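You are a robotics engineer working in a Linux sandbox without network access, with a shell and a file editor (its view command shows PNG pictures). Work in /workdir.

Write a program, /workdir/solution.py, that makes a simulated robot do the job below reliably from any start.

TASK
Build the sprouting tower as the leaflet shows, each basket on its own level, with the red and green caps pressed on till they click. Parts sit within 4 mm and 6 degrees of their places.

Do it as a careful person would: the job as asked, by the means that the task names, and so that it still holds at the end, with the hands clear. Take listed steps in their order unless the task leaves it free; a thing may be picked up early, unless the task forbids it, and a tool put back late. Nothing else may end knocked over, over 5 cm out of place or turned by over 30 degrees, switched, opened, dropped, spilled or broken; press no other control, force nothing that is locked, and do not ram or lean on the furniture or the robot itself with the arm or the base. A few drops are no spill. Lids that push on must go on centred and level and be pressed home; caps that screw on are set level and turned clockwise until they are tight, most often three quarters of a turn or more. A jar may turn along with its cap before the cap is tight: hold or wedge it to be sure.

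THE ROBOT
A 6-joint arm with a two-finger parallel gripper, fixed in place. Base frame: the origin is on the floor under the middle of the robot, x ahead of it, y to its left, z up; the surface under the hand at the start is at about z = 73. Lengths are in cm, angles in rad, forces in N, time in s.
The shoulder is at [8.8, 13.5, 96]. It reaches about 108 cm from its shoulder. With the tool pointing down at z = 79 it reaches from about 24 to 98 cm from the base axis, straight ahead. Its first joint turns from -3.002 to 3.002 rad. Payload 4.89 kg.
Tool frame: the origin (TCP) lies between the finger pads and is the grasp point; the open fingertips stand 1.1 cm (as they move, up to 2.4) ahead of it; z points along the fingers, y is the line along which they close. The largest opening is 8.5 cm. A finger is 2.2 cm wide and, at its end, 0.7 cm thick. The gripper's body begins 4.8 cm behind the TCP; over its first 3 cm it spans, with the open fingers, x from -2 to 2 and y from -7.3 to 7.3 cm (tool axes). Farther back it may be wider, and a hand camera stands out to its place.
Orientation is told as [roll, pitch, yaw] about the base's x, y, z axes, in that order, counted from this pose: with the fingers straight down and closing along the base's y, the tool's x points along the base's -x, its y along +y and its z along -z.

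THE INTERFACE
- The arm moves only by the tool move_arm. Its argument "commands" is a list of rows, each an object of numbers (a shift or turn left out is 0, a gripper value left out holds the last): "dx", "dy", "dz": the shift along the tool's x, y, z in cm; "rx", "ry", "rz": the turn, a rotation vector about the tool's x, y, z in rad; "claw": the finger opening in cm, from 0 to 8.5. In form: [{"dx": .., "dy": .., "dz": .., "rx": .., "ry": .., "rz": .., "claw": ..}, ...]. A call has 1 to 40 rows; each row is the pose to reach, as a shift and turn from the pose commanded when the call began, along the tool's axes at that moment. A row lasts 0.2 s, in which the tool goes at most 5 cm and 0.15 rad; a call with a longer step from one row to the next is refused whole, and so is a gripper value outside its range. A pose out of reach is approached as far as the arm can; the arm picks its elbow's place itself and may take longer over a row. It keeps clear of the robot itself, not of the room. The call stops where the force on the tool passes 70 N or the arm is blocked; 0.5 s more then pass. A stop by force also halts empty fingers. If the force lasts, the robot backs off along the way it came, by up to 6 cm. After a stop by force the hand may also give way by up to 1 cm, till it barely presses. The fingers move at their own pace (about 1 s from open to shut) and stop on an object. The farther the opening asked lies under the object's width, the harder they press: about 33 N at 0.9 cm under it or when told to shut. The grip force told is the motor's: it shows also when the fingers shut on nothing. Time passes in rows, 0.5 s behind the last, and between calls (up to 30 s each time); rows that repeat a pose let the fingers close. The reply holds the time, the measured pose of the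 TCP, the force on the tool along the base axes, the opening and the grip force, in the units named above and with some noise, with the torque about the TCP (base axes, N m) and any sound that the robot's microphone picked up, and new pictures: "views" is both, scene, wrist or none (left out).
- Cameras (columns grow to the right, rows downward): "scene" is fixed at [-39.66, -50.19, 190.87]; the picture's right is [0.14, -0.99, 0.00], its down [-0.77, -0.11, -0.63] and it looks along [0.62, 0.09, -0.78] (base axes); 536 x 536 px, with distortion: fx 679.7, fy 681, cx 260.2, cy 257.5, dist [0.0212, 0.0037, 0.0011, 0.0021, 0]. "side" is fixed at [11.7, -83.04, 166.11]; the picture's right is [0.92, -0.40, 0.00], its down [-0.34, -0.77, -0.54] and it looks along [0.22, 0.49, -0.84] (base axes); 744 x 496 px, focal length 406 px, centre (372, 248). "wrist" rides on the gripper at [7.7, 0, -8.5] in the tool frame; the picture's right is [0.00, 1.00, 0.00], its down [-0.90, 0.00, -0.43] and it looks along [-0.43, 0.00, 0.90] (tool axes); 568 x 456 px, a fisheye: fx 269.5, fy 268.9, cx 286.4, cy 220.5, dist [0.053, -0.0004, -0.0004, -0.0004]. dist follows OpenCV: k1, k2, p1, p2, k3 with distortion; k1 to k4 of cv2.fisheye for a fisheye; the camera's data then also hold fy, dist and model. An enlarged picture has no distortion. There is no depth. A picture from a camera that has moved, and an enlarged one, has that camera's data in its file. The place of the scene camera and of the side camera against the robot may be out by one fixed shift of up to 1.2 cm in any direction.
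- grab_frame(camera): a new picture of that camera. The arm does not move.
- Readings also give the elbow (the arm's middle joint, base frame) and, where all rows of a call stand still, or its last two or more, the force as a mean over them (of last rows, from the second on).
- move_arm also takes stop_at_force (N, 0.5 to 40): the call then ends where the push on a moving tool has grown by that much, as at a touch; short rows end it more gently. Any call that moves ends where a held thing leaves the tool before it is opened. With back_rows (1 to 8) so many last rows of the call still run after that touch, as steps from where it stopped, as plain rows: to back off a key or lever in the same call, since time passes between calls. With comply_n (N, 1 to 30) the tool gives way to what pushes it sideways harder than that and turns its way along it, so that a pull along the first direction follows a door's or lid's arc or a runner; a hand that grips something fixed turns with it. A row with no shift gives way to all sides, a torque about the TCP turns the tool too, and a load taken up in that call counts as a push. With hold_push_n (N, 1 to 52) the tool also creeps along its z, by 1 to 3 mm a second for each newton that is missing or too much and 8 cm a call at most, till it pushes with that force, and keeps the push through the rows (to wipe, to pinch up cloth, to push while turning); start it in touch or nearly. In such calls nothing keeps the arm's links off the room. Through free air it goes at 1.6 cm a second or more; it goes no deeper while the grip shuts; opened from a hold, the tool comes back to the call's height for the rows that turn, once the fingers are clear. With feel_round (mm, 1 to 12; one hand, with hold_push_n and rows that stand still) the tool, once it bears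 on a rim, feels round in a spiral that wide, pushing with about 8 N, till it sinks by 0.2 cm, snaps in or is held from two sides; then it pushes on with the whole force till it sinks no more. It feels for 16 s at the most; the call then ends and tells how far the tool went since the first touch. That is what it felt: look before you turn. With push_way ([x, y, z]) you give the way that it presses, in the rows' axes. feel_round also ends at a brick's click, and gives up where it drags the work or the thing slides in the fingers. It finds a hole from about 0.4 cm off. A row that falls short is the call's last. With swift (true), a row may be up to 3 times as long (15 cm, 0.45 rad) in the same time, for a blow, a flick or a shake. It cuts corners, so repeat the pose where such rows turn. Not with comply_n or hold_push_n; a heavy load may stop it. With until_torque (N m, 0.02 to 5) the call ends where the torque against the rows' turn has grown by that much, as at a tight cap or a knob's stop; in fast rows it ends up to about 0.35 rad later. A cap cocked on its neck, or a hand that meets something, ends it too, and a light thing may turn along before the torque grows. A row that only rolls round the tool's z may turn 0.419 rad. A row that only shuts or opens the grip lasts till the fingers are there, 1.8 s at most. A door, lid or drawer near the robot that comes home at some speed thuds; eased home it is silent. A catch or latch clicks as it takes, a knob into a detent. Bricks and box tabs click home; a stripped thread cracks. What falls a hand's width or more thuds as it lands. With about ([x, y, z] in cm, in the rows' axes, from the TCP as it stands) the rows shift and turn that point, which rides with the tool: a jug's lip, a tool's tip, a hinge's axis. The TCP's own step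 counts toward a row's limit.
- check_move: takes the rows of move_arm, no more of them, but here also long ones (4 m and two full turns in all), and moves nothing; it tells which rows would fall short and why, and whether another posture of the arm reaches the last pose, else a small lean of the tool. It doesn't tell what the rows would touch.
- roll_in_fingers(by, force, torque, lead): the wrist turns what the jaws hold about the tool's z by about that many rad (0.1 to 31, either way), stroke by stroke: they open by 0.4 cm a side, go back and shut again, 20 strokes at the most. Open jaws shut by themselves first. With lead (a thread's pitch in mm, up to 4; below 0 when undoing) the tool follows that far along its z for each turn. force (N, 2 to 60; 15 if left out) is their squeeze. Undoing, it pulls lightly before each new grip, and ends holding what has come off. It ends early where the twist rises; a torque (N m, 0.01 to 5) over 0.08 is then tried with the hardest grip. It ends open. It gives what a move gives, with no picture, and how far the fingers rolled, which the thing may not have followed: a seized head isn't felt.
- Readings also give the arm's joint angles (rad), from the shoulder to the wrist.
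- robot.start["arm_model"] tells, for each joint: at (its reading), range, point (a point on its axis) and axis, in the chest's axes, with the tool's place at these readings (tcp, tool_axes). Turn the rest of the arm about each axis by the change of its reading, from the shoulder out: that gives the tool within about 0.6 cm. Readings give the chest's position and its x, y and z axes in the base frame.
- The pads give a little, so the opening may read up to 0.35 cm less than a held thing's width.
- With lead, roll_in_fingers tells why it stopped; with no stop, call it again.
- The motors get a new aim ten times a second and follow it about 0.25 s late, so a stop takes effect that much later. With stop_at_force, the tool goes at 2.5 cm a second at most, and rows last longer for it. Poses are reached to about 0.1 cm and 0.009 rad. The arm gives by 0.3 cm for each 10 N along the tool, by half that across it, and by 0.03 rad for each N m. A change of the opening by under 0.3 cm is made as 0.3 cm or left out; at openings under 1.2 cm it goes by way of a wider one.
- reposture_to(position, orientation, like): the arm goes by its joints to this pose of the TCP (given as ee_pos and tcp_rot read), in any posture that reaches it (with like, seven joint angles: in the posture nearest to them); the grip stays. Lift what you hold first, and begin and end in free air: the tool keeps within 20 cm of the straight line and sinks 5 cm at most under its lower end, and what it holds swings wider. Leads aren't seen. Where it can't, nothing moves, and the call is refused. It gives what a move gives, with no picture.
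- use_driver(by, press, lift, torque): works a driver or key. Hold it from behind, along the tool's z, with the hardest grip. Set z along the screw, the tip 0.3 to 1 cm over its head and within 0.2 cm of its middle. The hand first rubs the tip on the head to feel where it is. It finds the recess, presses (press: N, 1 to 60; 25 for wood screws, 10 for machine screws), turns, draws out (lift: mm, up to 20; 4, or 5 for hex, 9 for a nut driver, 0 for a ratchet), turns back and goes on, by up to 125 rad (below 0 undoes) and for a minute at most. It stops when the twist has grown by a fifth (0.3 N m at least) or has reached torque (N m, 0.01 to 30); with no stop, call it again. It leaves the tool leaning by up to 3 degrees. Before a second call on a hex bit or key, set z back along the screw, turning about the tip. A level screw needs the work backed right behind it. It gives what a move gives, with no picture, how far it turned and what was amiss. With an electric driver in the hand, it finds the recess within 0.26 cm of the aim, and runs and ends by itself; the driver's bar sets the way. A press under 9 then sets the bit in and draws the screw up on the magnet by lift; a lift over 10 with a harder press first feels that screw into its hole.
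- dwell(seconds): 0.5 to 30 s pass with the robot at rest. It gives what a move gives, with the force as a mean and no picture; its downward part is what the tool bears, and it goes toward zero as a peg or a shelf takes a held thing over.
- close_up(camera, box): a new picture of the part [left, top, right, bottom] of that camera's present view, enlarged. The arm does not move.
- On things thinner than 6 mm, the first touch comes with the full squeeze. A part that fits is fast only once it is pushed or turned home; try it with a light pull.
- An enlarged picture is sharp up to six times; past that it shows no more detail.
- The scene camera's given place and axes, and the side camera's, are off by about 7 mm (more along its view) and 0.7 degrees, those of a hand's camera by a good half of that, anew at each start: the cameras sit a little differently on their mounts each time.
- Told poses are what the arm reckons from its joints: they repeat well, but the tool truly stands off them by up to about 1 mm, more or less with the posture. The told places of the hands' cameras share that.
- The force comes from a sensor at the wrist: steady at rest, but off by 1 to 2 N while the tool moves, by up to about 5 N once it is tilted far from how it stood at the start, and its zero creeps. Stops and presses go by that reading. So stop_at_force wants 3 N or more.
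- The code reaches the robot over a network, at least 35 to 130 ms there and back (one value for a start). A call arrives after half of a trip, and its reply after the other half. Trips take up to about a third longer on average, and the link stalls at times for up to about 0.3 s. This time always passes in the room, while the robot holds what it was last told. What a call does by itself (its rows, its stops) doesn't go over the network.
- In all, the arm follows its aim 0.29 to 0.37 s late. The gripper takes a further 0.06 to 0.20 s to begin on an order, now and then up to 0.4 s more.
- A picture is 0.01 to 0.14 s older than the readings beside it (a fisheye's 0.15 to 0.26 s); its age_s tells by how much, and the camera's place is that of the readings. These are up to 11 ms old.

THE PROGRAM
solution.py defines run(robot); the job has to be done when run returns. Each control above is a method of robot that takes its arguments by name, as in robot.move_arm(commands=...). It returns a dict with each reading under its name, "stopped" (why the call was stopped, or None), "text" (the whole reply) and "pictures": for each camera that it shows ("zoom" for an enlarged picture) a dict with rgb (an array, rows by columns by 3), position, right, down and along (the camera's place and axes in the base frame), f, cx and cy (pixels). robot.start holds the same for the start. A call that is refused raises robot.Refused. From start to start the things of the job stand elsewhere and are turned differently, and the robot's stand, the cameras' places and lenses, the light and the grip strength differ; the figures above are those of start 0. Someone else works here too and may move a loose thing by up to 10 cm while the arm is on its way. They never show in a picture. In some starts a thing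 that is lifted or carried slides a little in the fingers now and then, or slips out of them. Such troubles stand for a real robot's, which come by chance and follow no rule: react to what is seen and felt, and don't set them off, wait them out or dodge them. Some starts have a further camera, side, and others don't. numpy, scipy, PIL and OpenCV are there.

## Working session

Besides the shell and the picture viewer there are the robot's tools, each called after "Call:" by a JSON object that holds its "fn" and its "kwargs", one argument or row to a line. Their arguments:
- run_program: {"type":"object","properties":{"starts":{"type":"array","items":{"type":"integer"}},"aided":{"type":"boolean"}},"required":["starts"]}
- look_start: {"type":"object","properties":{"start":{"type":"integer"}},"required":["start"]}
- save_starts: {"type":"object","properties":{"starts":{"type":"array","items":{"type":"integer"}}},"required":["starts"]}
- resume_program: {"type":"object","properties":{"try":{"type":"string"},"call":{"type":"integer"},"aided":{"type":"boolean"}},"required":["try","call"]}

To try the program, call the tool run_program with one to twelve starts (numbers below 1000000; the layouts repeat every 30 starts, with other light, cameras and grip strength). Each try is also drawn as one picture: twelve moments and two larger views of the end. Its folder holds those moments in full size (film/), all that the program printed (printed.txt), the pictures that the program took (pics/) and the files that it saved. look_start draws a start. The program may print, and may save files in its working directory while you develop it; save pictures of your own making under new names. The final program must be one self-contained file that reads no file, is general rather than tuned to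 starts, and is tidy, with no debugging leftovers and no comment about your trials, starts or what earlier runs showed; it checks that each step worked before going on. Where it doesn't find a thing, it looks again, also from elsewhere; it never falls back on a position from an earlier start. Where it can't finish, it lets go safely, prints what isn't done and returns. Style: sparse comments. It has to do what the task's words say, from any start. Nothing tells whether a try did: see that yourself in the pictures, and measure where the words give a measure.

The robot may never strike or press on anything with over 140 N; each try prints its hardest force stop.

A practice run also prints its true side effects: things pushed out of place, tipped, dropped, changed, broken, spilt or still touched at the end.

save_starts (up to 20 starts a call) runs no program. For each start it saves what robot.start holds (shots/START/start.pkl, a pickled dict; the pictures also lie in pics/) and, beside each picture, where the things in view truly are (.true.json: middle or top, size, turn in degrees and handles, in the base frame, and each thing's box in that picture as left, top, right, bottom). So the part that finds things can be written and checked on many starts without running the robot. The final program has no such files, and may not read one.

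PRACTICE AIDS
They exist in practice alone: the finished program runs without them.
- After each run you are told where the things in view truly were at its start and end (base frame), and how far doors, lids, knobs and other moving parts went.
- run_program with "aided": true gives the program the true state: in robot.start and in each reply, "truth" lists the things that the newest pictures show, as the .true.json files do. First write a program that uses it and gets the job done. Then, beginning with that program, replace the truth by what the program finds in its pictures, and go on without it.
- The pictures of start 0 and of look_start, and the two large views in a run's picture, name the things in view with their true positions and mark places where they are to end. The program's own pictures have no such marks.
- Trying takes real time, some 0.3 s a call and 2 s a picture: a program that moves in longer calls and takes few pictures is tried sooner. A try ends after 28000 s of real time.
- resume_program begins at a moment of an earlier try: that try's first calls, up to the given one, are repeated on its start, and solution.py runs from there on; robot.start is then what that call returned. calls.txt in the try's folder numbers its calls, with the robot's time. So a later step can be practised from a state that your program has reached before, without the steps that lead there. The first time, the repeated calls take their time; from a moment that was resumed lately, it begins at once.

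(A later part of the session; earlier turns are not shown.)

```bash
cd /workdir; cat src/h_task.py
```

```text
# ---------------------------------------------------------------- the job

def leaflet_steps():
    """Each part in its turn, with its seat over the base and how far it slides on to it."""
    steps, level = [(GREEN_BASKET, UP * BASE_WELL, 2.1)], BASE_TOP
    for post, basket in ((LONG_POST, PURPLE_BASKET), (SHORT_POST, YELLOW_BASKET)):
        steps += [(post, corner + UP * level, 1.5) for corner in CORNERS]
        level += post.height - PEG
        floor = UP * (level + DISH_FLOOR)
        steps += [(DISH, UP * level, PEG), (RED_CAP, floor, 1.5), (basket, floor, 2.4)]
        level += EAR_TOP
    return steps + [(DOME, floor, 5.6)] + [(GREEN_CAP, corner + UP * level, 1.4) for corner in CORNERS]


class Builder(Handler):
    def __init__(self, robot):
        super().__init__(robot)
        self.steps = leaflet_steps()

    def frame(self, seat):
        """The rigid parts of the tower near the level of a seat."""
        return [part for part in self.tower if part.kind in (BASE, PIN, DISH, *POSTS) and part.skin[:, 2].max() > seat.p[2] - 9]

    def seat_grip(self, offset):
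        base, kind = self.tower[0].pose, self.held.kind
        grips = []
        for yaw in np.arange(3) * 2 * np.pi / 3 if kind.folds else YAWS:
            hand = base @ upright(*offset, yaw) @ self.held.pose.inverse()
            grips.append(Grip(hand, self.held_width, 0.15 * max(9 - apart(hand(self.arm.eye.p), base.p), 0), 1.0))
        return first(self.ranked(grips), f"the hand has no room at the seat of the {kind.name}")

    def line_up(self, offset, depth):
        """Brings the held part over its seat, and returns that seat as seen from there."""
        kind, checked = self.held.kind, False
        for _ in range(4):
            hand, before = self.seat_grip(offset).hand, self.held.pose
            seat = hand @ before
            away = 0 if kind.slender else 3 * unit((seat.p - hand(self.arm.eye.p)) * (1, 1, 0))
            self.travel(hand.shifted(UP * (depth + (2.6 if kind.slender else 2.0)) + away))
            part, frame = self.in_hand(), self.frame(seat)
            near = np.vstack([member.skin for member in frame])
            near = near[(near[:, 2] > seat.p[2] - 1.2) & (np.hypot(*(near - seat.p).T[:2]) < (6 if kind is RED_CAP else kind.radius + 5))]
            view = self.arm.zoom(np.vstack([part.skin, near]))
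            if not self.check_hold(view):
                raise Trouble(f"the {kind.name} is not seen in the hand")
            if not before.near(self.held.pose, 1.0, 0.08):
                continue
            part, copies = self.in_hand(), [member.copy() for member in frame]
            others = [part] + [other for other in self.tower if other not in frame]
            locate(copies, [view], [0.3, 0.3, 0, 0, 0, 0.02], others=others)
            pins = [member for member in copies if member.kind is PIN and apart(member.pose.p, seat.p) < 1 and kind is LONG_POST]
            if support(pins or copies, [view], copies + others) < (0.25 if checked else 0.5):
                self.find_tower()
                checked = True
                continue
            moved = copies[0].pose @ frame[0].pose.inverse()
            self.tower, seat = [Part(member.kind, moved @ member.pose) for member in self.tower], moved @ seat
            return seat if kind.folds else Pose(seat.p, swing(part.pose.axis, UP) @ part.pose.R)
        raise Trouble(f"the {kind.name} could not be lined up with its seat")

    def sits(self, part, view):
        """Whether the view shows the part at that place."""
        seen = part.copy()
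        score = locate([seen], [view], [0.3, 0.3, 0.3, 0.05, 0.05, 0.05 if part.kind.folds else 0], others=self.tower)
        return score > 0.45 and np.linalg.norm(seen.skin - part.skin, axis=1).max() < 0.55

    def place(self, offset, depth):
        kind = self.held.kind
        seat = self.line_up(offset, depth)
        hand = seat @ self.held.pose.inverse()
        self.arm.glide(hand.raised(depth + 2.0), hand.raised(depth + 0.6), step=1.5)
        self.arm.clicked = False
        self.arm.feel(hand.raised(-0.8 if kind in CAPS else -0.5), 10 if kind in CAPS else 5, depth + 1.4)
        if self.arm.measured.p[2] > hand.p[2] + 0.7 and any(apart(tried.p, hand.p) < 3 for tried in self.failures):
            self.arm.push(8, feel_round=3)
        part = Part(kind, seat)
        if self.arm.measured.p[2] > hand.p[2] + 0.7 or not (kind.slender or self.sits(part, self.arm.zoom(part.skin))):
            self.failures.append(hand)
            self.arm.glide(self.arm.hand.raised(hand.p[2] + depth + 2.0 - self.arm.hand.p[2]), step=1.0)
            raise Trouble(f"the {kind.name} did not go on to its seat")
        self.let_go()
        if not self.sits(part, self.arm.zoom(part.skin)):
            self.lose(part)
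            raise Trouble(f"the {kind.name} did not stay on its seat")

    def press(self, cap):
        """Presses a cap home with the shut fingertips."""
        top = cap.pose(UP * cap.kind.height)
        hand = first(self.ranked([Grip(pinch(top, hand_axes(yaw), 0), 0, spare=0) for yaw in YAWS], cap),
                     "the cap cannot be pressed").hand
        self.arm.grip(0)
        self.travel(hand.raised(1.5))
        self.arm.feel(hand.raised(-0.4), 5, 1.2)
        for force in (22, 36, 52):
            if not self.arm.clicked:
                self.arm.push(force)
        self.arm.glide(self.arm.hand.raised(5), step=1.5)
        if not self.arm.clicked:
            raise Trouble(f"the {cap.kind.name} did not click")

    def recover(self):
        """Notes a part that has left the fingers, and gets the hand free."""
        self.arm.follow(spaced([self.arm.hand, self.arm.hand.raised(2)], 1.0))
        if self.held and self.arm.width < self.held_width - 0.22:
            self.lose(self.in_hand())
            self.held = None

    def fell_home(self, part):
        """Whether a part that was lost over its seat has come to sit on it."""
        if part.kind not in self.lost or self.lost_at is None or apart(self.lost_at, part.middle) > 4:
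            return False
        self.tower.append(part)
        view = self.peer(part, 19)
        self.tower.pop()
        if self.sits(part, view):
            self.lost.remove(part.kind)
            return True
        return False

    def attempt(self, kind, offset, depth, setbacks):
        self.arm.clicked, self.least_room = False, 0.1 - 0.07 * max(setbacks - 2, 0)
        if self.held and (setbacks % 3 == 0 or self.in_hand().pose.lean > STANDING):
            self.put_down()
        if setbacks % 4 == 3:
            self.find_tower()
        if not self.fell_home(Part(kind, self.tower[0].pose @ upright(*offset))):
            if not self.held:
                self.fetch(kind)
            self.place(offset, depth)

    def step(self, kind, offset, depth):
        self.failures = []
        self.persist(lambda setbacks: self.attempt(kind, offset, depth, setbacks), 12)
        self.tower.append(Part(kind, self.tower[0].pose @ upright(*offset)))
        if kind in CAPS and not self.arm.clicked:
            self.persist(lambda _: self.press(self.tower[-1]), 3)

    def persist(self, action, tries):
        """Repeats the action, telling it the number of setbacks, until it works."""
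        for setbacks in range(tries):
            try:
                return action(setbacks)
            except Trouble:
                self.recover()
                if setbacks == tries - 1:
                    raise

    def build(self):
        self.persist(lambda _: self.survey(), 3)
        while self.steps:
            self.step(*self.steps[0])
            self.steps.pop(0)

    def withdraw(self):
        """Puts down what the hand holds and raises it clear of the work."""
        if self.held:
            try:
                self.persist(lambda _: self.held and self.put_down(), 2)
            except Trouble:
                self.arm.feel(self.arm.hand.raised(TABLE - self.arm.hand.p[2]), 4, 1.0)
                self.arm.grip(self.held_width + 1.0)
        self.arm.follow(spaced([self.arm.hand, self.arm.hand.raised(12)], 2.0))


def run(robot):
    builder = Builder(robot)
    try:
        builder.build()
    except (Trouble, robot.Refused) as trouble:
        print(f"Stopped: {trouble}. Not done: {', '.join(kind.name for kind, _, _ in builder.steps)}.")
    builder.withdraw()
```

```bash
cd /workdir; cat src/f_bench.py
```

```text
# ---------------------------------------------------------------- knowing the bench

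def base_with_pins(pose):
    return [Part(BASE, pose)] + [Part(PIN, pose @ Pose(corner + UP * BASE_TOP)) for corner in CORNERS]


def lid(centre, top, inner=0.0):
    """A column that stands for everything not yet known beyond a distance from the centre."""
    return np.array([[centre[0], centre[1], top, 300.0, inner]])


class Bench:
    """Where everything is, and how the hand gets about among it."""

    def __init__(self, robot):
        self.arm = Arm(robot)
        self.loose, self.tower, self.lost, self.pins = [], [], [], []
        self.held = self.ground = self.lost_at = None
        self.scenery = lid(SHOULDER, LEAFLET_TOP)

    @property
    def parts(self):
        return self.loose + self.tower

    def columns(self, skip=None):
        return np.vstack([self.scenery] + [part.columns() for part in self.parts + self.pins if part is not skip])

    def in_hand(self):
        """The held part, in the base frame."""
        return Part(self.held.kind, self.arm.measured @ self.held.pose)

    def balls(self, hand):
        balls = body_balls(hand, self.arm.width)
        if self.held:
            balls = np.vstack([balls, specks(hand(self.held.skin))])
        return balls

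    def travel(self, goal):
        """Goes to the goal over everything in the way, rising and sinking straight at the ends."""
        a, b = posture(self.arm.hand), posture(goal)
        count = 2 + int(max(apart(self.arm.hand.p, goal.p) / 2.5, np.abs(b - a)[3:].max() / 0.12))
        poses, columns = [hand_at(joints) for joints in np.linspace(a, b, count)], self.columns()
        if not self.held:
            columns = np.vstack([columns] + [(*part.middle[:2], part.skin[:, 2].max(), 9, 0) for part in self.loose])
        if self.lost:
            columns = np.vstack([columns, lid(SHOULDER, TALLEST_PART)])
        least = np.array([pose.p[2] + headroom(self.balls(pose), columns, 3.0, 2.5) for pose in poses])
        heights = least.copy()
        for i, j in itertools.combinations(range(count), 2):
            heights[i:j + 1] = np.maximum(heights[i:j + 1], np.linspace(least[i], least[j], j - i + 1))
        self.arm.glide(*[pose.raised(height - pose.p[2]) for pose, height in zip(poses, heights)], goal,
                       step=3.0 if self.held else 4.0)

    def hover(self, point, height, spin=0.0):
        """Holds the camera at that height over the point, or as near to that as room and reach allow."""
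        axes = hand_axes(bearing(point - SHOULDER) + spin)
        hand = Pose((point[0], point[1], height) - axes @ self.arm.eye.p, axes)
        for _ in range(40):
            hand = hand.raised(headroom(self.balls(hand), self.columns(), 2.0, 2.0))
            outward, first_joint = unit((hand.p - SHOULDER) * (1, 1, 0)), posture(hand)[0]
            shift = (outward * ((posture(hand)[1] < 32) * 1.0 - (stretch(hand.raised(3)) > 78))
                     + np.cross(UP, outward) * (first_joint < FIRST_JOINT_END))
            if not shift.any():
                break
            hand = hand.shifted(1.5 * shift)
        self.travel(hand)

    def peer(self, part, height):
        """A close picture of the part from nearly straight above."""
        self.hover(part.middle - 0.12 * height * unit((part.middle - SHOULDER) * (1, 1, 0)), part.middle[2] + height)
        return self.arm.zoom(part.skin)

    def look_down(self, point, height, spin=0.0):
        self.hover(point, height, spin)
        view = self.arm.look()
        view.load = self.held and self.in_hand()
        return view

    def find_base(self):
        view, outward = self.arm.first_view, bearing(self.arm.hand.p - SHOULDER)
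        for angle in [*sorted(np.arange(-1.8, 1.0, 0.55), key=lambda angle: abs(angle + 0.4)), outward]:
            hits = hunt(BASE, [0], [view], patch(view.pose.p, 60, 0.8).reshape(-1, 3), [])
            if hits and hits[0][0] > 0.55:
                return hits[0][1]
            view = self.look_down(SHOULDER + 48 * heading(angle), TABLE + 41)
        raise Trouble("the base is nowhere to be seen")

    def calibrate(self, base, views):
        """Finds how the camera sits on the hand, and the base with its pins, from views of the base."""
        sightings = []
        for view in views:
            trial = base.copy()
            if locate([trial], [view], [1.8, 1.8, 1.0, 0, 0, 0]) > 0.7:
                sightings.append((view.told, view.pose.local(trial.pose.p)))

        def misses(x):
            mount = self.arm.mount @ Pose(x[:3], turn(x[3:6]))
            return np.r_[np.ravel([(told @ mount)(point) - (*x[6:], TABLE) for told, point in sightings]) / 0.05,
                         x[:3] / 0.5, x[3:6] / 0.008]

        if len(sightings) < 4:
            raise Trouble("the base was not seen clearly")
        x = least_squares(misses, np.r_[np.zeros(6), base.pose.p[:2]], loss="soft_l1").x
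        self.arm.mount.nudge(x[:6])
        trials = [base_with_pins(upright(*x[6:], TABLE, yaw)) for yaw in np.arange(0, 2 * np.pi / 3, 0.02)]
        self.tower = max(trials, key=lambda group: support(group[1:], views[-2:]))
        fit(self.tower, views, [0.3, 0.3, 0, 0, 0, 0.05], mount=self.arm.mount)
        if support(self.tower, views) < 0.65:
            raise Trouble("the views of the base do not agree")

    def survey(self):
        self.scenery, self.loose, self.tower, self.lost = lid(SHOULDER, LEAFLET_TOP), [], [], []
        base = self.find_base()
        azimuth, far = bearing(base.pose.p - SHOULDER), apart(base.pose.p, SHOULDER)
        views = [self.look_down(SHOULDER + (far - 2) * heading(azimuth + angle), TABLE + 41) for angle in (0.42, -0.42, 0)]
        hits = hunt(BASE, [0], views[-1:], patch(base.pose.p, 14, 0.6).reshape(-1, 3), [])
        if not hits:
            raise Trouble("the base was not found again")
        base, close = hits[0][1], []
        self.scenery = np.vstack([lid(base.pose.p, LEAFLET_TOP, 19), lid(base.pose.p, TALLEST_PART)])
        for spin, height, ahead, aside in ((0, 28, 9, 0), (1.5, 24, 3, -3), (-1.5, 24, 3, -3)):
            shift = turn(UP * (azimuth + spin)) @ (ahead, aside * np.sign(spin), 0)
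            self.hover(base.pose.p - shift, TABLE + height, spin)
            close.append(self.arm.zoom(base.skin))
        self.calibrate(base, views + close)
        base = self.tower[0]
        self.ground = Ground(views, base)
        self.scenery = np.vstack([self.ground.columns, lid(base.pose.p, TALLEST_PART)])
        for tray in self.ground.trays:
            outward = turn(UP * bearing(tray.p - SHOULDER))
            views += [self.look_down(tray.p + outward @ (-7, aside, 0), TABLE + 31) for aside in (-8, 8)]
        self.ground = Ground(views, base)
        self.scenery = self.ground.columns
        self.lost = [kind for kind, count in KIT.items() for _ in range(count)]
        spots = self.ground.spots(base.pose.p, self.ground.REACH)
        spots = spots[self.ground.inset(spots) > -12]
        for skipped, least, believed in ((POSTS, 0.8, lambda part: True), ((), 0.4, self.confirms)):
            hits = [hit for kind in dict.fromkeys(self.lost) if kind not in skipped
                    for hit in hunt(kind, [LYING * (kind in CAPS)], views, spots, self.parts, self.lost.count(kind))]
            self.take_in(hits, least, believed)
        for kind in dict.fromkeys(self.lost):
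            self.search(kind)
        self.pins = [Part(PIN, part.pose) for part in self.loose if part.kind in POSTS and part.pose.lean < 0.1]

    def take_in(self, hits, least, believed):
        """Notes hits as lost parts that are found, the clearest first."""
        found = []
        for score, part in sorted(hits, key=lambda hit: -hit[0] - 0.01 * hit[1].kind.extent):
            if score > least and part.kind in self.lost and fits(part, found) and believed(part):
                self.lost.remove(part.kind)
                self.loose.append(part)
                found.append(part)

    def confirms(self, part):
        return self.study(part, [self.peer(part, 21)]) > 0.62

    def study(self, part, views):
        """Fits a loose part to close views, a cap both ways round; returns its support."""
        others, best = [other for other in self.parts if other is not part], part.copy()
        score = settle(best, views, others, False)
        if part.kind in CAPS:
            trial = Part(part.kind, part.pose @ Pose(UP * part.kind.height, DOWN))
            rival, rise = settle(trial, views, others, False), trial.pose.axis[2]
            if (rival > score) if abs(rise) < 0.9 else (shows_bore(best, views[-1]) == (rise < 0)):
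                best, score = trial, rival
        if score < 0.85:
            trial = best.copy()
            rival = settle(trial, views, others, True)
            if rival > score + 0.06:
                best, score = trial, rival
        sunk = self.ground.relief(others)(best.lowest) - best.lowest[2]
        ray = best.middle - views[-1].pose.p
        part.pose = best.pose.shifted(ray * sunk / ray[2] * (abs(sunk) < 0.6))
        return score

    def refresh(self):
        """Checks that the loose parts in view are where they were, and follows those that are not."""
        view = self.arm.look()
        for part in list(self.loose):
            if view.sees(part.skin, view.pixels(part.skin)).mean() < 0.8 or view.scale(part.middle) < 6:
                continue
            others = [other for other in self.parts if other is not part]
            if locate([part.copy()], [view], [0.4, 0.4, 0, 0, 0, 0], others=others) < 0.4:
                for score, hit in hunt(part.kind, [part.pose.lean], [view], self.ground.spots(part.middle, 12), others)[:1]:
                    if score > 0.7:
                        part.pose = hit.pose

    def lose(self, part):
        self.lost.append(part.kind)
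        self.lost_at = part.middle

    def two_views(self, centre):
        outward = turn(UP * bearing(centre - SHOULDER))
        return [self.look_down(centre + outward @ (-6, aside, 0), TABLE + 31) for aside in (-7, 7)]

    def search(self, wanted):
        """Looks for parts that have gone astray, first where one went and then all over the bench."""
        places = [(place.p, 30) for place in [*self.ground.trays, self.tower[0].pose]]
        places += [(place + 24 * heading(angle), 22) for place, _ in places for angle in np.arange(4) * np.pi / 2 + 0.8]
        for centre, reach in places if self.lost_at is None else [(self.lost_at, 20)] + places:
            if wanted not in self.lost or not self.ground.on_table(centre) or not 25 < apart(centre, SHOULDER) < 110:
                continue
            views, spots = self.two_views(centre), self.ground.spots(centre, reach)
            relief = self.ground.relief(self.parts + self.pins)
            for odd in (False, True):
                hits = [hit for kind in dict.fromkeys(self.lost)
                        for hit in hunt(kind, kind.leans(odd), views, spots, self.parts, self.lost.count(kind), relief)]
                self.take_in(hits, 0.5, self.confirms)

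    def find_tower(self):
        """Finds the tower again when it is not where it was."""
        base = self.tower[0]
        views = self.two_views(base.pose.p)
        trials = [[part.copy() for part in self.tower]]
        if locate(trials[0], views, [1.0, 1.0, 0, 0, 0, 0.15]) < 0.6:
            for _, hit in hunt(BASE, [0], views, patch(base.pose.p, 14, 0.6).reshape(-1, 3), [])[:1]:
                for yaw in np.arange(-1.04, 1.05, 0.025):
                    moved = upright(*hit.pose.p[:2], TABLE, base.pose.yaw + yaw) @ base.pose.inverse()
                    trials.append([Part(part.kind, moved @ part.pose) for part in self.tower])
        best = max(trials, key=lambda group: support(group, views))
        fit(best, views, [0.3, 0.3, 0, 0, 0, 0.05])
        if support(best, views) < 0.5:
            raise Trouble("the tower is not seen")
        self.tower = best
```

```bash
cd /workdir; cat src/g_hands.py
```

```text
# ---------------------------------------------------------------- taking and putting down

YAWS = np.arange(24) * np.pi / 12
STANDING = 0.7


class Grip:
    """A pose of the hand with the width between its fingers, and the opening that frees them."""

    def __init__(self, hand, width, cost=0.0, spare=1.6, behind=0.0):
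        self.hand, self.width, self.cost, self.opening, self.behind = hand, width, cost, width + spare, behind

    @property
    def stops(self):
        """The hand comes straight down to the first of these, and goes on along its fingers."""
        return [self.hand.shifted(-self.behind * self.hand.axis), self.hand] if self.behind else [self.hand]


def pinch(point, axes, width, past=0.0):
    """The hand with its fingertips so far past the point."""
    return Pose(point - axes[:, 2] * (fingertip(width) - past), axes)


def upright_grips(part):
    """Grips from over the top of a part that stands on its foot, more or less."""
    kind, pose = part.kind, part.pose
    along = swing(UP, pose.axis)
    if kind is DISH:
        return [Grip(pinch(pose(DISH_WALL * heading(side) + UP * kind.nip), pose.R @ hand_axes(side + flip), kind.width),
                     kind.width, 2 - spare, spare)
                for side in np.pi * np.array([1 / 3, 1, 5 / 3]) for flip in (-LYING, LYING) for spare in (1.6, 1.0)]
    tilts, price = ((0, 0.2, 0.35, 0.5, -0.25), 5) if kind in POSTS else ((0, -0.15, 0.15, -0.3, 0.3), 14)
    return [Grip(pinch(pose(UP * (kind.nip + 1.2)), along @ hand_axes(yaw, tilt), kind.width, 1.2), kind.width, price * abs(tilt))
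            for yaw in YAWS for tilt in tilts]


def turning_grips(part):
    """Grips on a part that does not stand on its foot; the tilted ones can turn it a quarter or more."""
    kind, toward, grips = part.kind, bearing(-part.pose.axis), []
    if kind in CAPS and part.pose.lean > 2.7:
        return [Grip(pinch(part.middle + UP * 0.3, hand_axes(yaw, tilt), kind.width, 0.5), kind.width)
                for yaw in YAWS for tilt in (-0.75, 0.75)]
    if kind is DISH:
        ears = [(part.pose(corner + UP * EAR_TOP / 2), bearing(part.pose.R @ corner)) for corner in CORNERS]
        return [Grip(pinch(ear, hand_axes(side, -tilt), 2.4, 0.2), 2.4, 1 - tilt) for ear, side in ears for tilt in (0.75, 0.95)]
    for tilt, flip, spare in itertools.product((0, 0.55, 0.7, 0.85, 0.95), (0, 1), (1.6, 0.9, 0.5)):
        axes = hand_axes(toward + np.pi, -tilt) if flip else hand_axes(toward, tilt)
        if kind.slender:
            places = [0.2 + 1.1 * np.cos(tilt)] if kind in CAPS else np.arange(1.2, kind.height - PEG, 0.5)
            for along in places:
                tips = part.pose(UP * along) + UP * (0.25 + 1.1 * np.sin(tilt) - kind.radius)
                cost = 3 / spare + abs(along - kind.nip - 0.5) * (kind in POSTS)
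                grips.append(Grip(pinch(tips, axes, kind.width), kind.width, cost, spare))
        elif tilt > max(part.pose.lean - LYING - 0.05, 0):
            hand = pinch(part.pose(UP * (kind.nip + 1.0)), axes, kind.width, 0.5)
            grips.append(Grip(hand, kind.width, 3 / spare, spare, 5.0))
    if kind in CAPS:
        grips += [Grip(pinch(part.middle + UP * lift, hand_axes(toward + flip, tilt), kind.height), kind.height,
                       2 + 3 / spare + abs(tilt) + 2 * lift, spare)
                  for flip in (-LYING, LYING) for tilt in (0, -0.3, 0.3) for lift in (-0.6, -0.2, 0.15) for spare in (1.6, 0.9)]
    return grips


def resting_grips(held, width, spots, lean):
    """Poses of the hand that put the held part down on the spots, with about that lean."""
    tilts, axis = np.array(sorted(np.linspace(-1.1, 1.1, 111), key=abs)), held.pose.axis
    misses = np.abs(np.arccos(np.clip(-axis[0] * np.sin(tilts) - axis[2] * np.cos(tilts), -1, 1)) - lean)
    grips = []
    for allowed in held.kind.slack:
        for tilt, yaw in itertools.product(tilts[misses < allowed][:1], YAWS[::2]):
            axes = hand_axes(yaw, tilt)
            part = Part(held.kind, Pose(R=axes) @ held.pose)
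            foot = np.r_[part.middle[:2], part.lowest[2]]
            grips += [Grip(Pose(spot - foot, axes), width, 8 * allowed + 0.3 * k, 1.0) for k, spot in enumerate(spots)]
    return grips


def first(options, trouble):
    for option in options:
        return option
    raise Trouble(trouble)


class Handler(Bench):
    def __init__(self, robot):
        super().__init__(robot)
        self.failures, self.held_width, self.least_room = [], 0.0, 0.1

    def effort(self, hand, opening, columns):
        """How awkward a pose of the hand is; infinite if it cannot be had."""
        first_joint, _, _, _, roll, spin = posture(hand)
        reach = stretch(hand)
        if abs(spin) > 2.85 or roll < -0.75 or first_joint < -2.05 or reach < 18 or stretch(hand.raised(14)) > 80.3:
            return np.inf
        balls = body_balls(hand, opening)
        room = clearance(balls, columns)
        if room < self.least_room or (balls[:, 2] - balls[:, 3] < self.ground.height(balls[:, :3])).any():
            return np.inf
        return (1.5 * max(2.0 - room, 0) ** 2 + 0.12 * spin ** 2 + 0.1 * max(34 - reach, 0)
                + 25 * max(FIRST_JOINT_END - first_joint, 0)
                + 0.15 * hand.angle_to(self.arm.hand) + sum(2.0 for tried in self.failures if tried.near(hand, 2, 0.5)))

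    def ranked(self, grips, skip=None, useful=lambda grip: True):
        """The useful grips that can be had, the handiest first."""
        columns = self.columns(skip)
        costs = [grip.cost + max(self.effort(hand, grip.opening, columns) for hand in grip.stops) for grip in grips]
        candidates = (grips[index] for index in np.argsort(costs) if np.isfinite(costs[index]) and useful(grips[index]))
        return (grip for grip in itertools.islice(candidates, 24) if self.arm.reaches(grip.hand))

    def inspect(self, part, views):
        if self.study(part, views) < 0.55:
            self.loose.remove(part)
            self.lose(part)
            raise Trouble(f"the {part.kind.name} is not where it was")

    def just_above(self, hand, opening, part):
        hand = hand.raised(2)
        return hand.raised(headroom(body_balls(hand, opening), part.columns(), 2.0, 1.5))

    def aim(self, part, choose, views):
        """Brings the hand just above the grip that choose() gives, and corrects that grip by a close look."""
        for _ in range(4):
            grip, before = choose(), part.pose
            self.arm.grip(grip.opening)
            self.failures.append(grip.hand)
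            self.travel(self.just_above(grip.stops[0], grip.opening, part))
            self.failures.pop()
            self.refresh()
            if apart(before.p, part.pose.p) < 1:
                self.inspect(part, [*views, self.arm.zoom(part.skin)])
            grip.hand, views = part.pose @ before.inverse() @ grip.hand, ()
            room = clearance(body_balls(grip.hand, grip.opening), self.columns(part))
            if before.near(part.pose, 0.9, 0.1) and room > self.least_room - 0.2:
                return grip
        raise Trouble(f"the {part.kind.name} does not hold still")

    def pick(self, part, choose, views=()):
        grip, name = self.aim(part, choose, views), part.kind.name
        self.failures.append(grip.hand)
        self.arm.glide(grip.stops[0].raised(self.arm.hand.p[2] - grip.stops[0].p[2]))
        for hand in grip.stops:
            if self.arm.feel(hand, 5, 0.8) and self.arm.hand.p[2] > hand.p[2] + 0.35:
                raise Trouble(f"the fingers met something over the {name}")
        self.arm.grip(grip.width - 0.9)
        if not max(grip.width - 0.45, 0.15) < self.arm.width < grip.width + 0.35:
            self.arm.grip(grip.opening)
            raise Trouble(f"the fingers missed the {name}")
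        self.failures.pop()
        self.loose.remove(part)
        self.held, self.held_width = Part(part.kind, self.arm.measured.inverse() @ part.pose), self.arm.width
        self.arm.glide(self.arm.hand.raised(3))

    def check_hold(self, view):
        """Finds how the part sits in the fingers, where it may have slid; tells whether it was seen."""
        spin = 0.03 if self.held.kind.folds else 0
        spread, give = np.array([[0.5, 0.1, 0.8, 0.01, 0.16, spin], [0.04, 0.05, 0.12, 0.003, 0.02, spin / 3]])
        for wider, tries in ((1, 4), (2.5, 12)):
            part = self.in_hand()
            if locate([part], [view], spread * wider, self.arm.measured.R, self.tower, tries, give * wider) > 0.55:
                self.held.pose = self.arm.measured.inverse() @ part.pose
                return True
        return False

    def let_go(self):
        part = self.in_hand()
        self.arm.grip(self.held_width + 1.0)
        self.held = None
        self.arm.glide(self.just_above(self.arm.hand, self.arm.width, part), step=2.0)
        return part

    def clear_spots(self, part):
        """Places with much room for the part, the best first; the trays are better than the bare table."""
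        spots = self.ground.spots(self.tower[0].pose.p, self.ground.REACH, 2.0)
        inset, around = self.ground.inset(spots), np.array([(part.kind.radius + 10) * heading(yaw) for yaw in YAWS])
        keep = (np.abs(inset) > part.kind.radius + 3) & ((inset > 0) | self.ground.on_table(spots[:, None] + around).all(1))
        spots, bare = spots[keep], inset[keep] < 0
        columns = np.vstack([other.columns() for other in self.parts + self.pins if other is not part])
        room = (np.hypot(*(spots[:, None] - columns[:, :3]).T[:2]) - columns[:, 3:4]).min(0) - part.kind.radius
        merit = (np.minimum(room, 8) - 5 * bare - 0.15 * np.abs(np.hypot(*(spots - SHOULDER).T[:2]) - 60)
                 - 0.12 * np.hypot(*(spots - part.middle).T[:2]))
        chosen = []
        for index in np.argsort(-merit):
            if room[index] > 2.5 and len(chosen) < 6 and all(apart(spots[index], other) > 7 for other in chosen):
                chosen.append(spots[index])
        return chosen

    def grips_to_rest(self, part, spots, lean, skip):
        """Grips by which a part that does not stand can be put on one of the spots with that lean."""
        def useful(grip):
            return any(self.rests_for(Part(part.kind, grip.hand.inverse() @ part.pose), grip.width, spots, lean, skip))

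        return self.ranked(turning_grips(part), skip, useful)

    def rests_for(self, held, width, spots, lean, skip=None):
        """Ways to put the held part down with that lean; if lying, then so that it can be stood up."""
        columns = self.columns(skip)

        def useful(grip):
            part = Part(held.kind, grip.hand @ held.pose)
            return clearance(specks(part.skin), columns) > 1.2 and (not lean or any(self.grips_to_rest(part, spots, 0, skip)))

        return self.ranked(resting_grips(held, width, spots, lean), skip, useful)

    def put_down(self):
        """Puts the held part on a clear spot, on its foot if the grip allows."""
        spots, name = self.clear_spots(self.in_hand()), self.held.kind.name
        for look in (True, False):
            hand = first((grip for lean in (0, LYING) for grip in self.rests_for(self.held, self.held_width, spots, lean)),
                         f"no room for the {name}").hand
            self.travel(hand.raised(3))
            if look:
                before = self.held.pose
                self.check_hold(self.arm.zoom(self.in_hand().skin))
                if before.near(self.held.pose, 0.4, 0.05):
                    break
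        self.arm.feel(hand.raised(-0.3), 4, 1.1)
        self.failures.append(hand)
        part = self.let_go()
        if part.pose.lean < max(STANDING, part.kind.slack[-1] + 0.1):
            pivot = part.lowest
            part.pose = Pose(pivot, swing(part.pose.axis, UP)) @ Pose(-pivot) @ part.pose
            part.pose = upright(*part.pose.p[:2], self.ground.height(part.middle), part.pose.yaw)
        self.loose.append(part)
        return part

    def turn_up(self, part):
        """Gets a part a step nearer to standing: on to its foot, or else on to a spot with more room."""
        views = [self.peer(part, 16 + part.kind.height / 2)]
        self.inspect(part, views)
        if part.pose.lean < STANDING:
            return part
        spots = self.clear_spots(part)

        def choose():
            return first((grip for lean in (0, LYING) for grip in self.grips_to_rest(part, spots, lean, part)),
                         f"the {part.kind.name} cannot be taken")

        self.pick(part, choose, views)
        return self.put_down()

    def fetch(self, kind):
        """Takes a part of this kind upright."""
        self.search(kind)
        part = first(sorted((part for part in self.loose if part.kind is kind),
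                            key=lambda part: (apart(part.middle, self.tower[0].pose.p) > 14, part.pose.lean > STANDING,
                                              apart(part.middle, SHOULDER))), f"no {kind.name} is found")
        for _ in range(4):
            if part.pose.lean > STANDING:
                part = self.turn_up(part)

        def choose():
            grips = upright_grips(part) if part.pose.lean < STANDING else []
            return first(self.ranked(grips, part), f"the {kind.name} cannot be taken")

        self.pick(part, choose)
```

```bash
cd /workdir; cat src/c_vision.py
```

```text
# ---------------------------------------------------------------- vision

# Hue (degrees), its tolerance and the limits of saturation in the plane of log(red / green)
# and log(blue / green), then the least brightness.
COLOURS = {
    "white": (0, 999, -1, 0.18, 45),
    "grey": (0, 999, -1, 0.26, 30),
    "clear": (0, 999, -1, 0.33, 45),
    "clay": (-26, 17, 0.26, 0.95, 40),
    "red": (0, 16, 0.55, 9, 40),
    "green": (-126, 24, 0.38, 9, 20),
    "purple": (58, 26, 0.32, 9, 20),
    "yellow": (-81, 16, 0.52, 9, 40),
    "blue": (135, 32, 0.12, 0.8, 15),
    "wood": (-52, 17, 0.24, 0.8, 30),
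}
BINS = 8
STRIDE = 4
CLOSE = 16


def disc(radius):
    return cv2.getStructuringElement(cv2.MORPH_ELLIPSE, (2 * int(radius) + 1,) * 2)


class View:
    """A picture of the hand camera, with the hand's pose and opening at that time."""

    def __init__(self, picture, mount, hand, opening):
        u, _, vt = np.linalg.svd(np.column_stack([picture[k] for k in ("right", "down", "along")]))
        self.told = Pose(picture["position"], u @ vt)
        self.mount, self.hand, self.opening, self.load = mount, hand, opening, None
        self.focal = np.array([picture["f"], picture.get("fy", picture["f"])])
        self.centre = np.array([picture["cx"], picture["cy"]]) - 0.5
        self.fisheye = np.asarray(picture["dist"]) if picture.get("model") == "fisheye" else None
        self.image = cv2.GaussianBlur(picture["rgb"].astype(np.float32), (0, 0), 0.7)
        self.size = np.array(self.image.shape[1::-1])
        self.maps = {}

    @property
    def pose(self):
        return self.told @ self.mount

    def bend(self, angle):
        return 1 + sum(k * angle ** (2 * i + 2) for i, k in enumerate(self.fisheye))

    def pixels(self, points):
        q = self.pose.local(points)
        if self.fisheye is None:
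            flat = q[..., :2] / np.maximum(q[..., 2:], 0.01)
        else:
            r = np.hypot(q[..., :1], q[..., 1:2]) + 1e-9
            angle = np.minimum(np.arctan2(r, q[..., 2:]), 1.5)
            flat = q[..., :2] * (angle * self.bend(angle) / r)
        return flat * self.focal + self.centre

    def rays(self, pixels):
        flat = (pixels - self.centre) / self.focal
        if self.fisheye is None:
            return unit(np.concatenate([flat, np.ones_like(flat[..., :1])], -1)) @ self.pose.R.T
        angle = bent = np.linalg.norm(flat, axis=-1, keepdims=True)
        for _ in range(6):
            angle = bent / self.bend(angle)
        return np.concatenate([unit(flat) * np.sin(angle), np.cos(angle)], -1) @ self.pose.R.T

    def scale(self, point):
        """Pixels for each cm at that point."""
        return self.focal[0] / np.linalg.norm(point - self.pose.p)

    def read(self, layer, pixels, *front):
        u, v = np.moveaxis(np.clip(np.rint(pixels), 0, self.size - 1).astype(int), -1, 0)
        return layer[(*front, v, u)]

    def sees(self, points, pixels):
        """Which points lie in the picture and not behind the hand or its load."""
        if "free" not in self.maps:
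            grid = np.stack(np.meshgrid(*[np.arange(0, n, STRIDE) + STRIDE / 2 - 0.5 for n in self.size]), -1)
            rays = self.rays(grid)
            free = hand_depth(self.hand.local(self.pose.p), rays @ self.hand.R, self.opening)
            free[rays @ self.pose.axis < np.cos(1.02)] = 0
            if self.load:
                free[hides(self.load, self.pose.p + 40 * rays.reshape(-1, 3), self.pose.p).reshape(free.shape)] = 0
            free = cv2.erode(free.astype(np.float32), np.ones((3, 3)))
            free = np.kron(free, np.ones((STRIDE, STRIDE)))[:self.size[1], :self.size[0]]
            free[:4] = free[-4:] = free[:, :4] = free[:, -4:] = 0
            self.maps["free"] = free
        return np.linalg.norm(points - self.pose.p, axis=-1) < self.read(self.maps["free"], pixels)

    def colour(self, name):
        """How well each pixel has that colour, from 0 to 1."""
        if name not in self.maps:
            r, g, b = np.moveaxis(np.log(self.image + 6), -1, 0)
            hue, tolerance, palest, deepest, darkest = COLOURS[name]
            depth = np.hypot(r - g, b - g)
            sideways = np.radians(tolerance) - np.abs(wrap(np.arctan2(b - g, r - g) - np.radians(hue)))
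            inside = np.minimum.reduce([sideways * (depth + 0.1), depth - palest, deepest - depth])
            self.maps[name] = np.clip(0.5 + inside / 0.08, 0, 1) * (self.image.max(-1) > darkest)
        return self.maps[name]

    def edges(self, slack, close):
        """For each direction, how clear an edge across it lies within so many pixels.

        On a close part, smooth shading is steep enough to pass for an edge, and is taken out.
        """
        if (0, close) not in self.maps:
            gx, gy = (cv2.Sobel(self.image, -1, *d, scale=1 / 8) for d in ((1, 0), (0, 1)))
            xx, xy, yy = (cv2.GaussianBlur((a * b).sum(-1), (0, 0), 0.8) for a, b in ((gx, gx), (gx, gy), (gy, gy)))
            angles = np.arange(BINS, dtype=np.float32) * np.float32(np.pi / BINS)
            power = np.array([np.sqrt(np.abs(c * c * xx + 2 * c * s * xy + s * s * yy))
                              for c, s in zip(np.cos(angles), np.sin(angles))])
            floor = 1.4 * np.roll(power, BINS // 2, axis=0)
            if close:
                floor = np.maximum(floor, [cv2.GaussianBlur(layer, (0, 0), 4) for layer in power])
            self.maps[0, close] = np.clip((power - floor - 0.7) / 4, 0, 1)
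        if (slack, close) not in self.maps:
            self.maps[slack, close] = np.array([cv2.blur(cv2.dilate(layer, disc(slack)), (slack | 1,) * 2)
                                                for layer in self.maps[0, close]])
        return self.maps[slack, close]

    def nearest_edge(self, pixels, normals, span):
        """The offset along each normal to the likeliest edge, and that edge's contrast."""
        steps = np.arange(-span - 1, span + 1.01, 0.5)
        line = pixels[:, None] + steps[:, None] * normals[:, None]
        side = normals[:, None, ::-1] * (1.2, -1.2)
        profile = sum(cv2.remap(self.image, (line + k * side).astype(np.float32), None, cv2.INTER_LINEAR,
                                borderMode=cv2.BORDER_REPLICATE) for k in (-1, 0, 1)) / 3
        slope = np.linalg.norm(profile[:, 2:] - profile[:, :-2], axis=-1)
        before, here, after, steps = slope[:, :-2], slope[:, 1:-1], slope[:, 2:], steps[2:-2]
        merit = (here > before) * (here >= after) * np.sqrt(here) * np.exp(-(steps / span) ** 2)
        best = np.arange(len(merit)), merit.argmax(1)
        curve = np.minimum(before[best] - 2 * here[best] + after[best], -1e-6)
        offset = steps[best[1]] + np.clip(0.25 * (before[best] - after[best]) / curve, -0.5, 0.5)
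        return offset, here[best] * (merit[best] > 0)


def hand_depth(eye, rays, opening):
    """How far rays from the eye run before they meet the hand, all in the tool frame."""
    depth = np.full(rays.shape[:-1], 1e3)
    for low, high in finger_boxes(opening):
        a, b = (low - eye) / (rays + 1e-9), (high - eye) / (rays + 1e-9)
        enter, leave = np.minimum(a, b).max(-1), np.maximum(a, b).min(-1)
        depth = np.where((enter < leave) & (enter > 0), np.minimum(depth, enter), depth)
    return depth


def hides(part, points, eye):
    """Which points the part hides from the eye."""
    x, y, r0, z0, r1, z1 = part.kind.faces.T
    start = part.pose.local(points)
    dx, dy, dz = (part.pose.local(eye) - start).T[..., None]
    ox, oy, oz = start[:, :1] - x, start[:, 1:2] - y, start[:, 2:] - z0
    rise = z1 - z0
    flat = np.abs(rise) < 1e-6
    slope = (r1 - r0) / np.where(flat, 1, rise)
    with np.errstate(all="ignore"):
        t = -oz / dz
        r = np.hypot(ox + t * dx, oy + t * dy)
        hit = flat & (t > 0) & (t < 1) & ((r - r0) * (r - r1) < 0)
        r = r0 + slope * oz
        a, b = dx * dx + dy * dy - (slope * dz) ** 2, ox * dx + oy * dy - r * slope * dz
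        root = np.sqrt(b * b - a * (ox * ox + oy * oy - r * r))
        for t in ((-b - root) / a, (-b + root) / a):
            z = oz + t * dz
            hit |= ~flat & (t > 0) & (t < 1) & (z * (z - rise) < 0)
    return hit.any(1)


def in_line(part, other, eye):
    """Whether the two parts may overlap as seen from the eye."""
    rays = np.array([part.middle, other.middle]) - eye
    spans = np.arcsin(np.minimum(np.array([part.kind.extent, other.kind.extent]) / np.linalg.norm(rays, axis=1), 1))
    return np.prod(unit(rays), axis=0).sum() > np.cos(spans.sum())


def lathe_edges(profile, eye, step):
    """Rows (point, tangent, outward, is outline) on the edges of a turned profile seen from the eye."""
    run = np.diff(profile, axis=0)
    normal = unit(run[:, ::-1] * (1, -1))
    far, towards = max(np.hypot(*eye[:2]), 1e-6), bearing(eye)
    rows = []

    def add(r, z, angle, out, along, outline):
        c, s, one = np.cos(angle), np.sin(angle), np.ones_like(angle)
        tangent = (-s, c, 0 * c) if along is None else (along[0] * c, along[0] * s, along[1] * one)
        rows.append(np.column_stack([r * c, r * s, z * one, *tangent, out[0] * c, out[0] * s, out[1] * one,
                                     outline * one]))

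    for j, (r, z) in enumerate(profile[:-1]):
        if j and run[j - 1] @ normal[j] > 0.01:
            angle = np.linspace(0, 2 * np.pi, int(np.clip(2 * np.pi * r / step, 20, 90)), endpoint=False)
            a, b = ((far * np.cos(angle - towards) - r) * n[0] + (eye[2] - z) * n[1] > 0 for n in normal[j - 1:j + 1])
            keep = (a != b) | (a & b & (normal[j - 1] @ normal[j] < 0.2))
            add(r, z, angle[keep], unit(normal[j - 1] + normal[j]), None, (a != b)[keep])
        count = min(int(np.hypot(*run[j]) / step), 30)
        if normal[j, 0] > 0.3 and count:
            cosine = (r + run[j, 0] / run[j, 1] * (eye[2] - z)) / far
            s = (np.arange(count) + 0.5) / count
            for sign in (-1, 1) if abs(cosine) < 1 else ():
                add(r + s * run[j, 0], z + s * run[j, 1], np.full(count, towards + sign * np.arccos(cosine)),
                    normal[j], unit(run[j]), 1)
    return np.vstack(rows)


def visible_edges(part, view, others=(), spacing=4.0):
    """Points on the part's unhidden edges, their outward normals in the picture, and which are outline."""
    eye, step = part.pose.local(view.pose.p), spacing / view.scale(part.middle)
    rows = np.vstack([lathe_edges(profile, eye - (x, y, 0), step) + np.r_[x, y, np.zeros(8)]
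                      for x, y, profile in part.kind.lathes])
    points, tangent, outward = part.pose(rows[:, :3]), rows[:, 3:6] @ part.pose.R.T, rows[:, 6:9] @ part.pose.R.T
    keep = ~hides(part, points + 0.02 * outward, view.pose.p)
    for other in others:
        if other is not part and keep.any() and in_line(part, other, view.pose.p):
            keep[keep] = ~hides(other, (points + 0.02 * outward + 0.06 * unit(view.pose.p - points))[keep], view.pose.p)
    pixels = view.pixels(points)
    normals = unit(view.pixels(points + 0.01 * tangent) - pixels)[:, ::-1] * (1, -1)
    normals *= np.sign(((view.pixels(points + 0.01 * outward) - pixels) * normals).sum(1, keepdims=True) + 1e-12)
    return points[keep], normals[keep], rows[keep, 9] > 0


def evidence(part, view, others, spacing, slack, moved=lambda points: points):
    """Sums over the part's edges of how well the view bears them out, and of how much of them it sees.

    moved may turn the points into a stack of trials; the sums are then given for each trial.
    """
    points, normals, outline = visible_edges(part, view, others, spacing)
    scale, weights = view.scale(part.middle), np.ones(len(points))
    bins = np.rint(np.arctan2(normals[:, 1], normals[:, 0]) * BINS / np.pi).astype(int) % BINS
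    if part.kind.slender and scale > CLOSE:
        # Long sides look the same wherever the part slides along them, so the ends count for more.
        weights = np.sqrt(len(bins) / BINS / np.bincount(bins)[bins])
    else:
        points, normals, bins, weights = points[outline], normals[outline], bins[outline], weights[outline]
    points = moved(points)
    pixels = view.pixels(points)
    seen = view.sees(points, pixels) * weights
    colour = np.max([view.read(view.colour(part.kind.colour), pixels - depth * normals)
                     for depth in (1.8 + 0.6 * slack, 0.2 * scale)], axis=0)
    edge = view.read(view.edges(slack, bool(scale > CLOSE)), pixels, bins)
    return np.array([(edge * (0.35 + 0.65 * colour) * seen).sum(-1), seen.sum(-1)])


def support(group, views, others=()):
    """The share of the parts' edges that the views bear out, from 0 to 1."""
    good, seen = sum(evidence(part, view, [*group, *others], 4.0, 1 + int(view.scale(part.middle) / 50))
                     for part, view in itertools.product(group, views))
    return good / (seen + 6)


def shows_bore(cap, view):
    """Whether the upper end of a standing cap is dark in its middle."""
    top, ring = cap.middle + UP * cap.kind.height / 2, np.array([heading(k * np.pi / 8) for k in range(16)])
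    middle, rim = (np.median(view.read(view.image.max(-1), view.pixels(top + radius * ring)))
                   for radius in (0.17, cap.kind.radius - 0.22))
    return middle < 0.72 * rim


def displace(group, twist, axes):
    """Shifts the parts, and turns them about the first one's middle, along the given axes."""
    R, middle = turn(axes @ twist[3:6]), group[0].middle
    for part in group:
        part.pose = Pose(middle + axes @ twist[:3] - R @ middle, R) @ part.pose


def displacement(part, home, axes):
    """The shift and turn along the axes that take a part from its home to where it is."""
    return np.r_[(part.middle - home.middle) @ axes, turn_of(part.pose.R @ home.pose.R.T) @ axes]


def rummage(group, views, spread, axes, others, rng):
    """Moves the parts as one to the best of many poses within the spread (three shifts, three turns)."""
    spread = np.array(spread, float)
    lever = np.r_[1, 1, 1, np.full(3, max(np.linalg.norm(part.skin - group[0].middle, axis=1).max() for part in group))]
    while (spread * lever).max() * max(view.scale(group[0].middle) for view in views) > 2.5:
        twists = rng.uniform(-1, 1, (min(100 * 2 ** np.count_nonzero(spread), 2000), 6)) * spread
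        twists[0] = 0
        turns, middle = Rotation.from_rotvec(twists[:, 3:] @ axes.T).as_matrix(), group[0].middle
        shifts, sums = (middle + twists[:, :3] @ axes.T)[:, None], 0.0
        for part, view in itertools.product(group, views):
            slack = int(np.clip(0.12 * (spread * lever).max() * view.scale(middle), 1, 9))
            sums = sums + evidence(part, view, [*group, *others], 6.0 + slack, slack,
                                   lambda points: (points - middle) @ turns.transpose(0, 2, 1) + shifts)
        good, seen = sums
        displace(group, twists[np.argmax(good / (seen + 0.5 * seen.max() + 15))], axes)
        spread *= 0.42


def fit(group, views, give, axes=np.eye(3), others=(), home=None, mount=None):
    """Draws the parts as one onto the edges in the views; give is how freely the first may leave its home.

    With a mount, that is fitted as well.
    """
    free_mount = np.repeat([0.5, 0.01], 3) if mount else np.full(6, 1e-6)
    stiffness = 1 / np.r_[np.maximum(give, 1e-6), free_mount, 0.3] ** 2
    total = np.r_[displacement(group[0], home or group[0], axes), np.zeros(7)]
    for span in (6, 4, 3, 2, 2):
        rows, misses, weights = [], [], []
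        for part, view in itertools.product(group, views):
            points, normals, outline = visible_edges(part, view, [*group, *others])
            pixels = view.pixels(points)
            seen = view.sees(points, pixels)
            if not seen.any():
                continue
            points, normals, outline, pixels = points[seen], normals[seen], outline[seen], pixels[seen]
            offset, contrast = view.nearest_edge(pixels, normals, span)
            pull = np.column_stack([((view.pixels(points + d) - pixels) * normals).sum(1) * 100 for d in np.eye(3) / 100])
            rows.append(np.column_stack([pull @ axes, np.cross(points - group[0].middle, pull) @ axes, -pull @ view.pose.R,
                                         -np.cross(points - view.pose.p, pull) @ view.pose.R, outline]))
            misses.append(offset - total[12] * outline)
            weights.append(np.clip((contrast - 2.5) / 12, 0, 1) * np.where(outline, 1, 0.4))
        if not rows:
            return
        rows, misses, weights = np.vstack(rows), np.concatenate(misses), np.concatenate(weights)
        step = np.zeros(13)
        for _ in range(4):
            weighted = rows.T * (weights / (1 + ((misses - rows @ step) * 3 / span) ** 2))
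            step = np.linalg.solve(weighted @ rows + np.diag(stiffness), weighted @ misses - stiffness * total)
        total += step
        displace(group, step, axes)
        if mount:
            mount.nudge(step[6:12])


def locate(group, views, spread, axes=np.eye(3), others=(), tries=2, give=None):
    """Fits the parts within the spread of where they are thought to be; returns their support."""
    rng, results, spread = np.random.default_rng(0), [], np.array(spread, float)
    for k in range(tries):
        trial = [part.copy() for part in group]
        if k > 1:
            displace(trial, rng.uniform(-0.7, 0.7, 6) * spread, axes)
        if k:
            rummage(trial, views, spread if k == 1 else spread / 2, axes, others, rng)
        fit(trial, views, spread / 2 if give is None else give, axes, others, group[0])
        score, strain = support(trial, views, others), displacement(trial[0], group[0], axes) / np.maximum(spread, 0.01)
        results.append((score - 0.03 * strain @ strain, score, trial))
    _, score, trial = max(results, key=lambda result: result[0])
    for part, found in zip(group, trial):
        part.pose = found.pose
    return score


def rests(kind, leans):
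    """Poses of a part with those leans, its middle over the origin and its lowest point level with it."""
    poses, spins = [], np.arange(9) * 2 * np.pi / 9 / kind.folds if kind.folds else [0]
    for lean in leans:
        count = 1 + int(2 * np.pi * kind.extent * np.sin(lean) / (0.8 if kind.slender else 1.6))
        for way, spin in itertools.product(np.arange(count) * 2 * np.pi / count, spins):
            part = Part(kind, Pose(R=turn(UP * way) @ turn([0, lean, 0]) @ turn(UP * (spin - way))))
            poses.append(part.pose.shifted(-np.r_[part.middle[:2], part.lowest[2]]))
    return poses


def fits(part, others):
    """Whether there is room for the part among the others."""
    if not others:
        return True
    centres = np.vstack([other.pose(other.kind.rings[:, :3]) for other in others])
    radii = np.concatenate([other.kind.rings[:, 3] for other in others])
    offset = part.pose(part.kind.rings[:, :3])[:, None] - centres
    own = part.kind.rings[:, 3:]
    near = np.hypot(offset[..., 0], offset[..., 1]) < np.maximum(0.7 * (own + radii), np.maximum(own, radii) - 0.1)
    return not (near & (np.abs(offset[..., 2]) < 0.8)).any()


def tinted(kind, views, middles):
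    """At which of the points the views show the colour of that kind of part."""
    share, looks = 0.0, 0.01
    for view in views:
        pixels, size = view.pixels(middles), 1 + int(kind.radius * view.scale(middles.mean(0)))
        seen = view.sees(middles, pixels)
        if (kind.colour, size) not in view.maps:
            view.maps[kind.colour, size] = cv2.blur(view.colour(kind.colour), (size, size))
        share, looks = share + view.read(view.maps[kind.colour, size], pixels) * seen, looks + seen
    return share / looks > 0.3


def hunt(kind, leans, views, spots, others, count=1, relief=None):
    """Likely parts of the kind on the spots, each with its support, the best first.

    With a relief, which tells the height of what is under any point, they may rest on other parts.
    """
    guesses = []
    for pose in rests(kind, leans):
        part, places = Part(kind, pose), spots
        if relief:
            under = part.skin[part.skin[:, 2] < part.middle[2] + 0.1] if pose.lean < 0.1 else part.skin[::2]
            places = np.column_stack([spots[:, :2], (relief(spots[:, None] + under) - under[:, 2]).max(1)])
        places = places[tinted(kind, views, places + part.middle)]
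        tiles = np.unique(np.floor(places / 8), axis=0, return_inverse=True)[1].ravel()
        for here in (places[tiles == tile] for tile in np.unique(tiles)):
            part.pose, shifts = pose.shifted(here.mean(0)), (here - here.mean(0))[:, None]
            good, seen = sum(evidence(part, view, (), 7.0, int(np.clip(0.3 * view.scale(part.middle), 2, 9)),
                                      lambda points: points + shifts) for view in views)
            scores = good / (seen + 25)
            guesses += [(scores[k], pose.shifted(here[k])) for k in np.argsort(-scores)[:40]]
    found, tried = [], []
    rivals = [other for other in others if not relief or (other.kind.slender and kind.slender)]
    for _, pose in sorted(guesses, key=lambda guess: -guess[0])[:3000]:
        part = Part(kind, pose)
        if any(apart(part.middle, middle) < max(1.2, kind.radius / 2) for middle in tried) or not fits(part, rivals):
            continue
        tried.append(part.middle)
        score = settle(part, views, others, abs(np.sin(2 * pose.lean)) > 0.1)
        if fits(part, rivals):
            found.append((score, part))
        if len(tried) > count + 3:
            break
    return sorted(found, key=lambda hit: -hit[0])


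def settle(part, views, others, askew):
    """Fits a part that is at rest; only an askew one may lean and rise as well. Returns its support."""
    kind, lying = part.kind, np.sin(part.pose.lean) > 0.5
    spin, tilt = 0.4 if lying and kind in CAPS else 0.15 if lying or kind.folds else 0, 0.15 * askew
    spread = np.array([0.7, 0.7, 0.2 + 0.4 * askew, tilt * (not lying), tilt, spin])
    give = spread / 2
    give[2] = 0.25 if askew and kind not in CAPS else 0.03
    return locate([part], views, spread, turn(UP * bearing(part.pose.axis)), others, 2 + 2 * askew, give)
```

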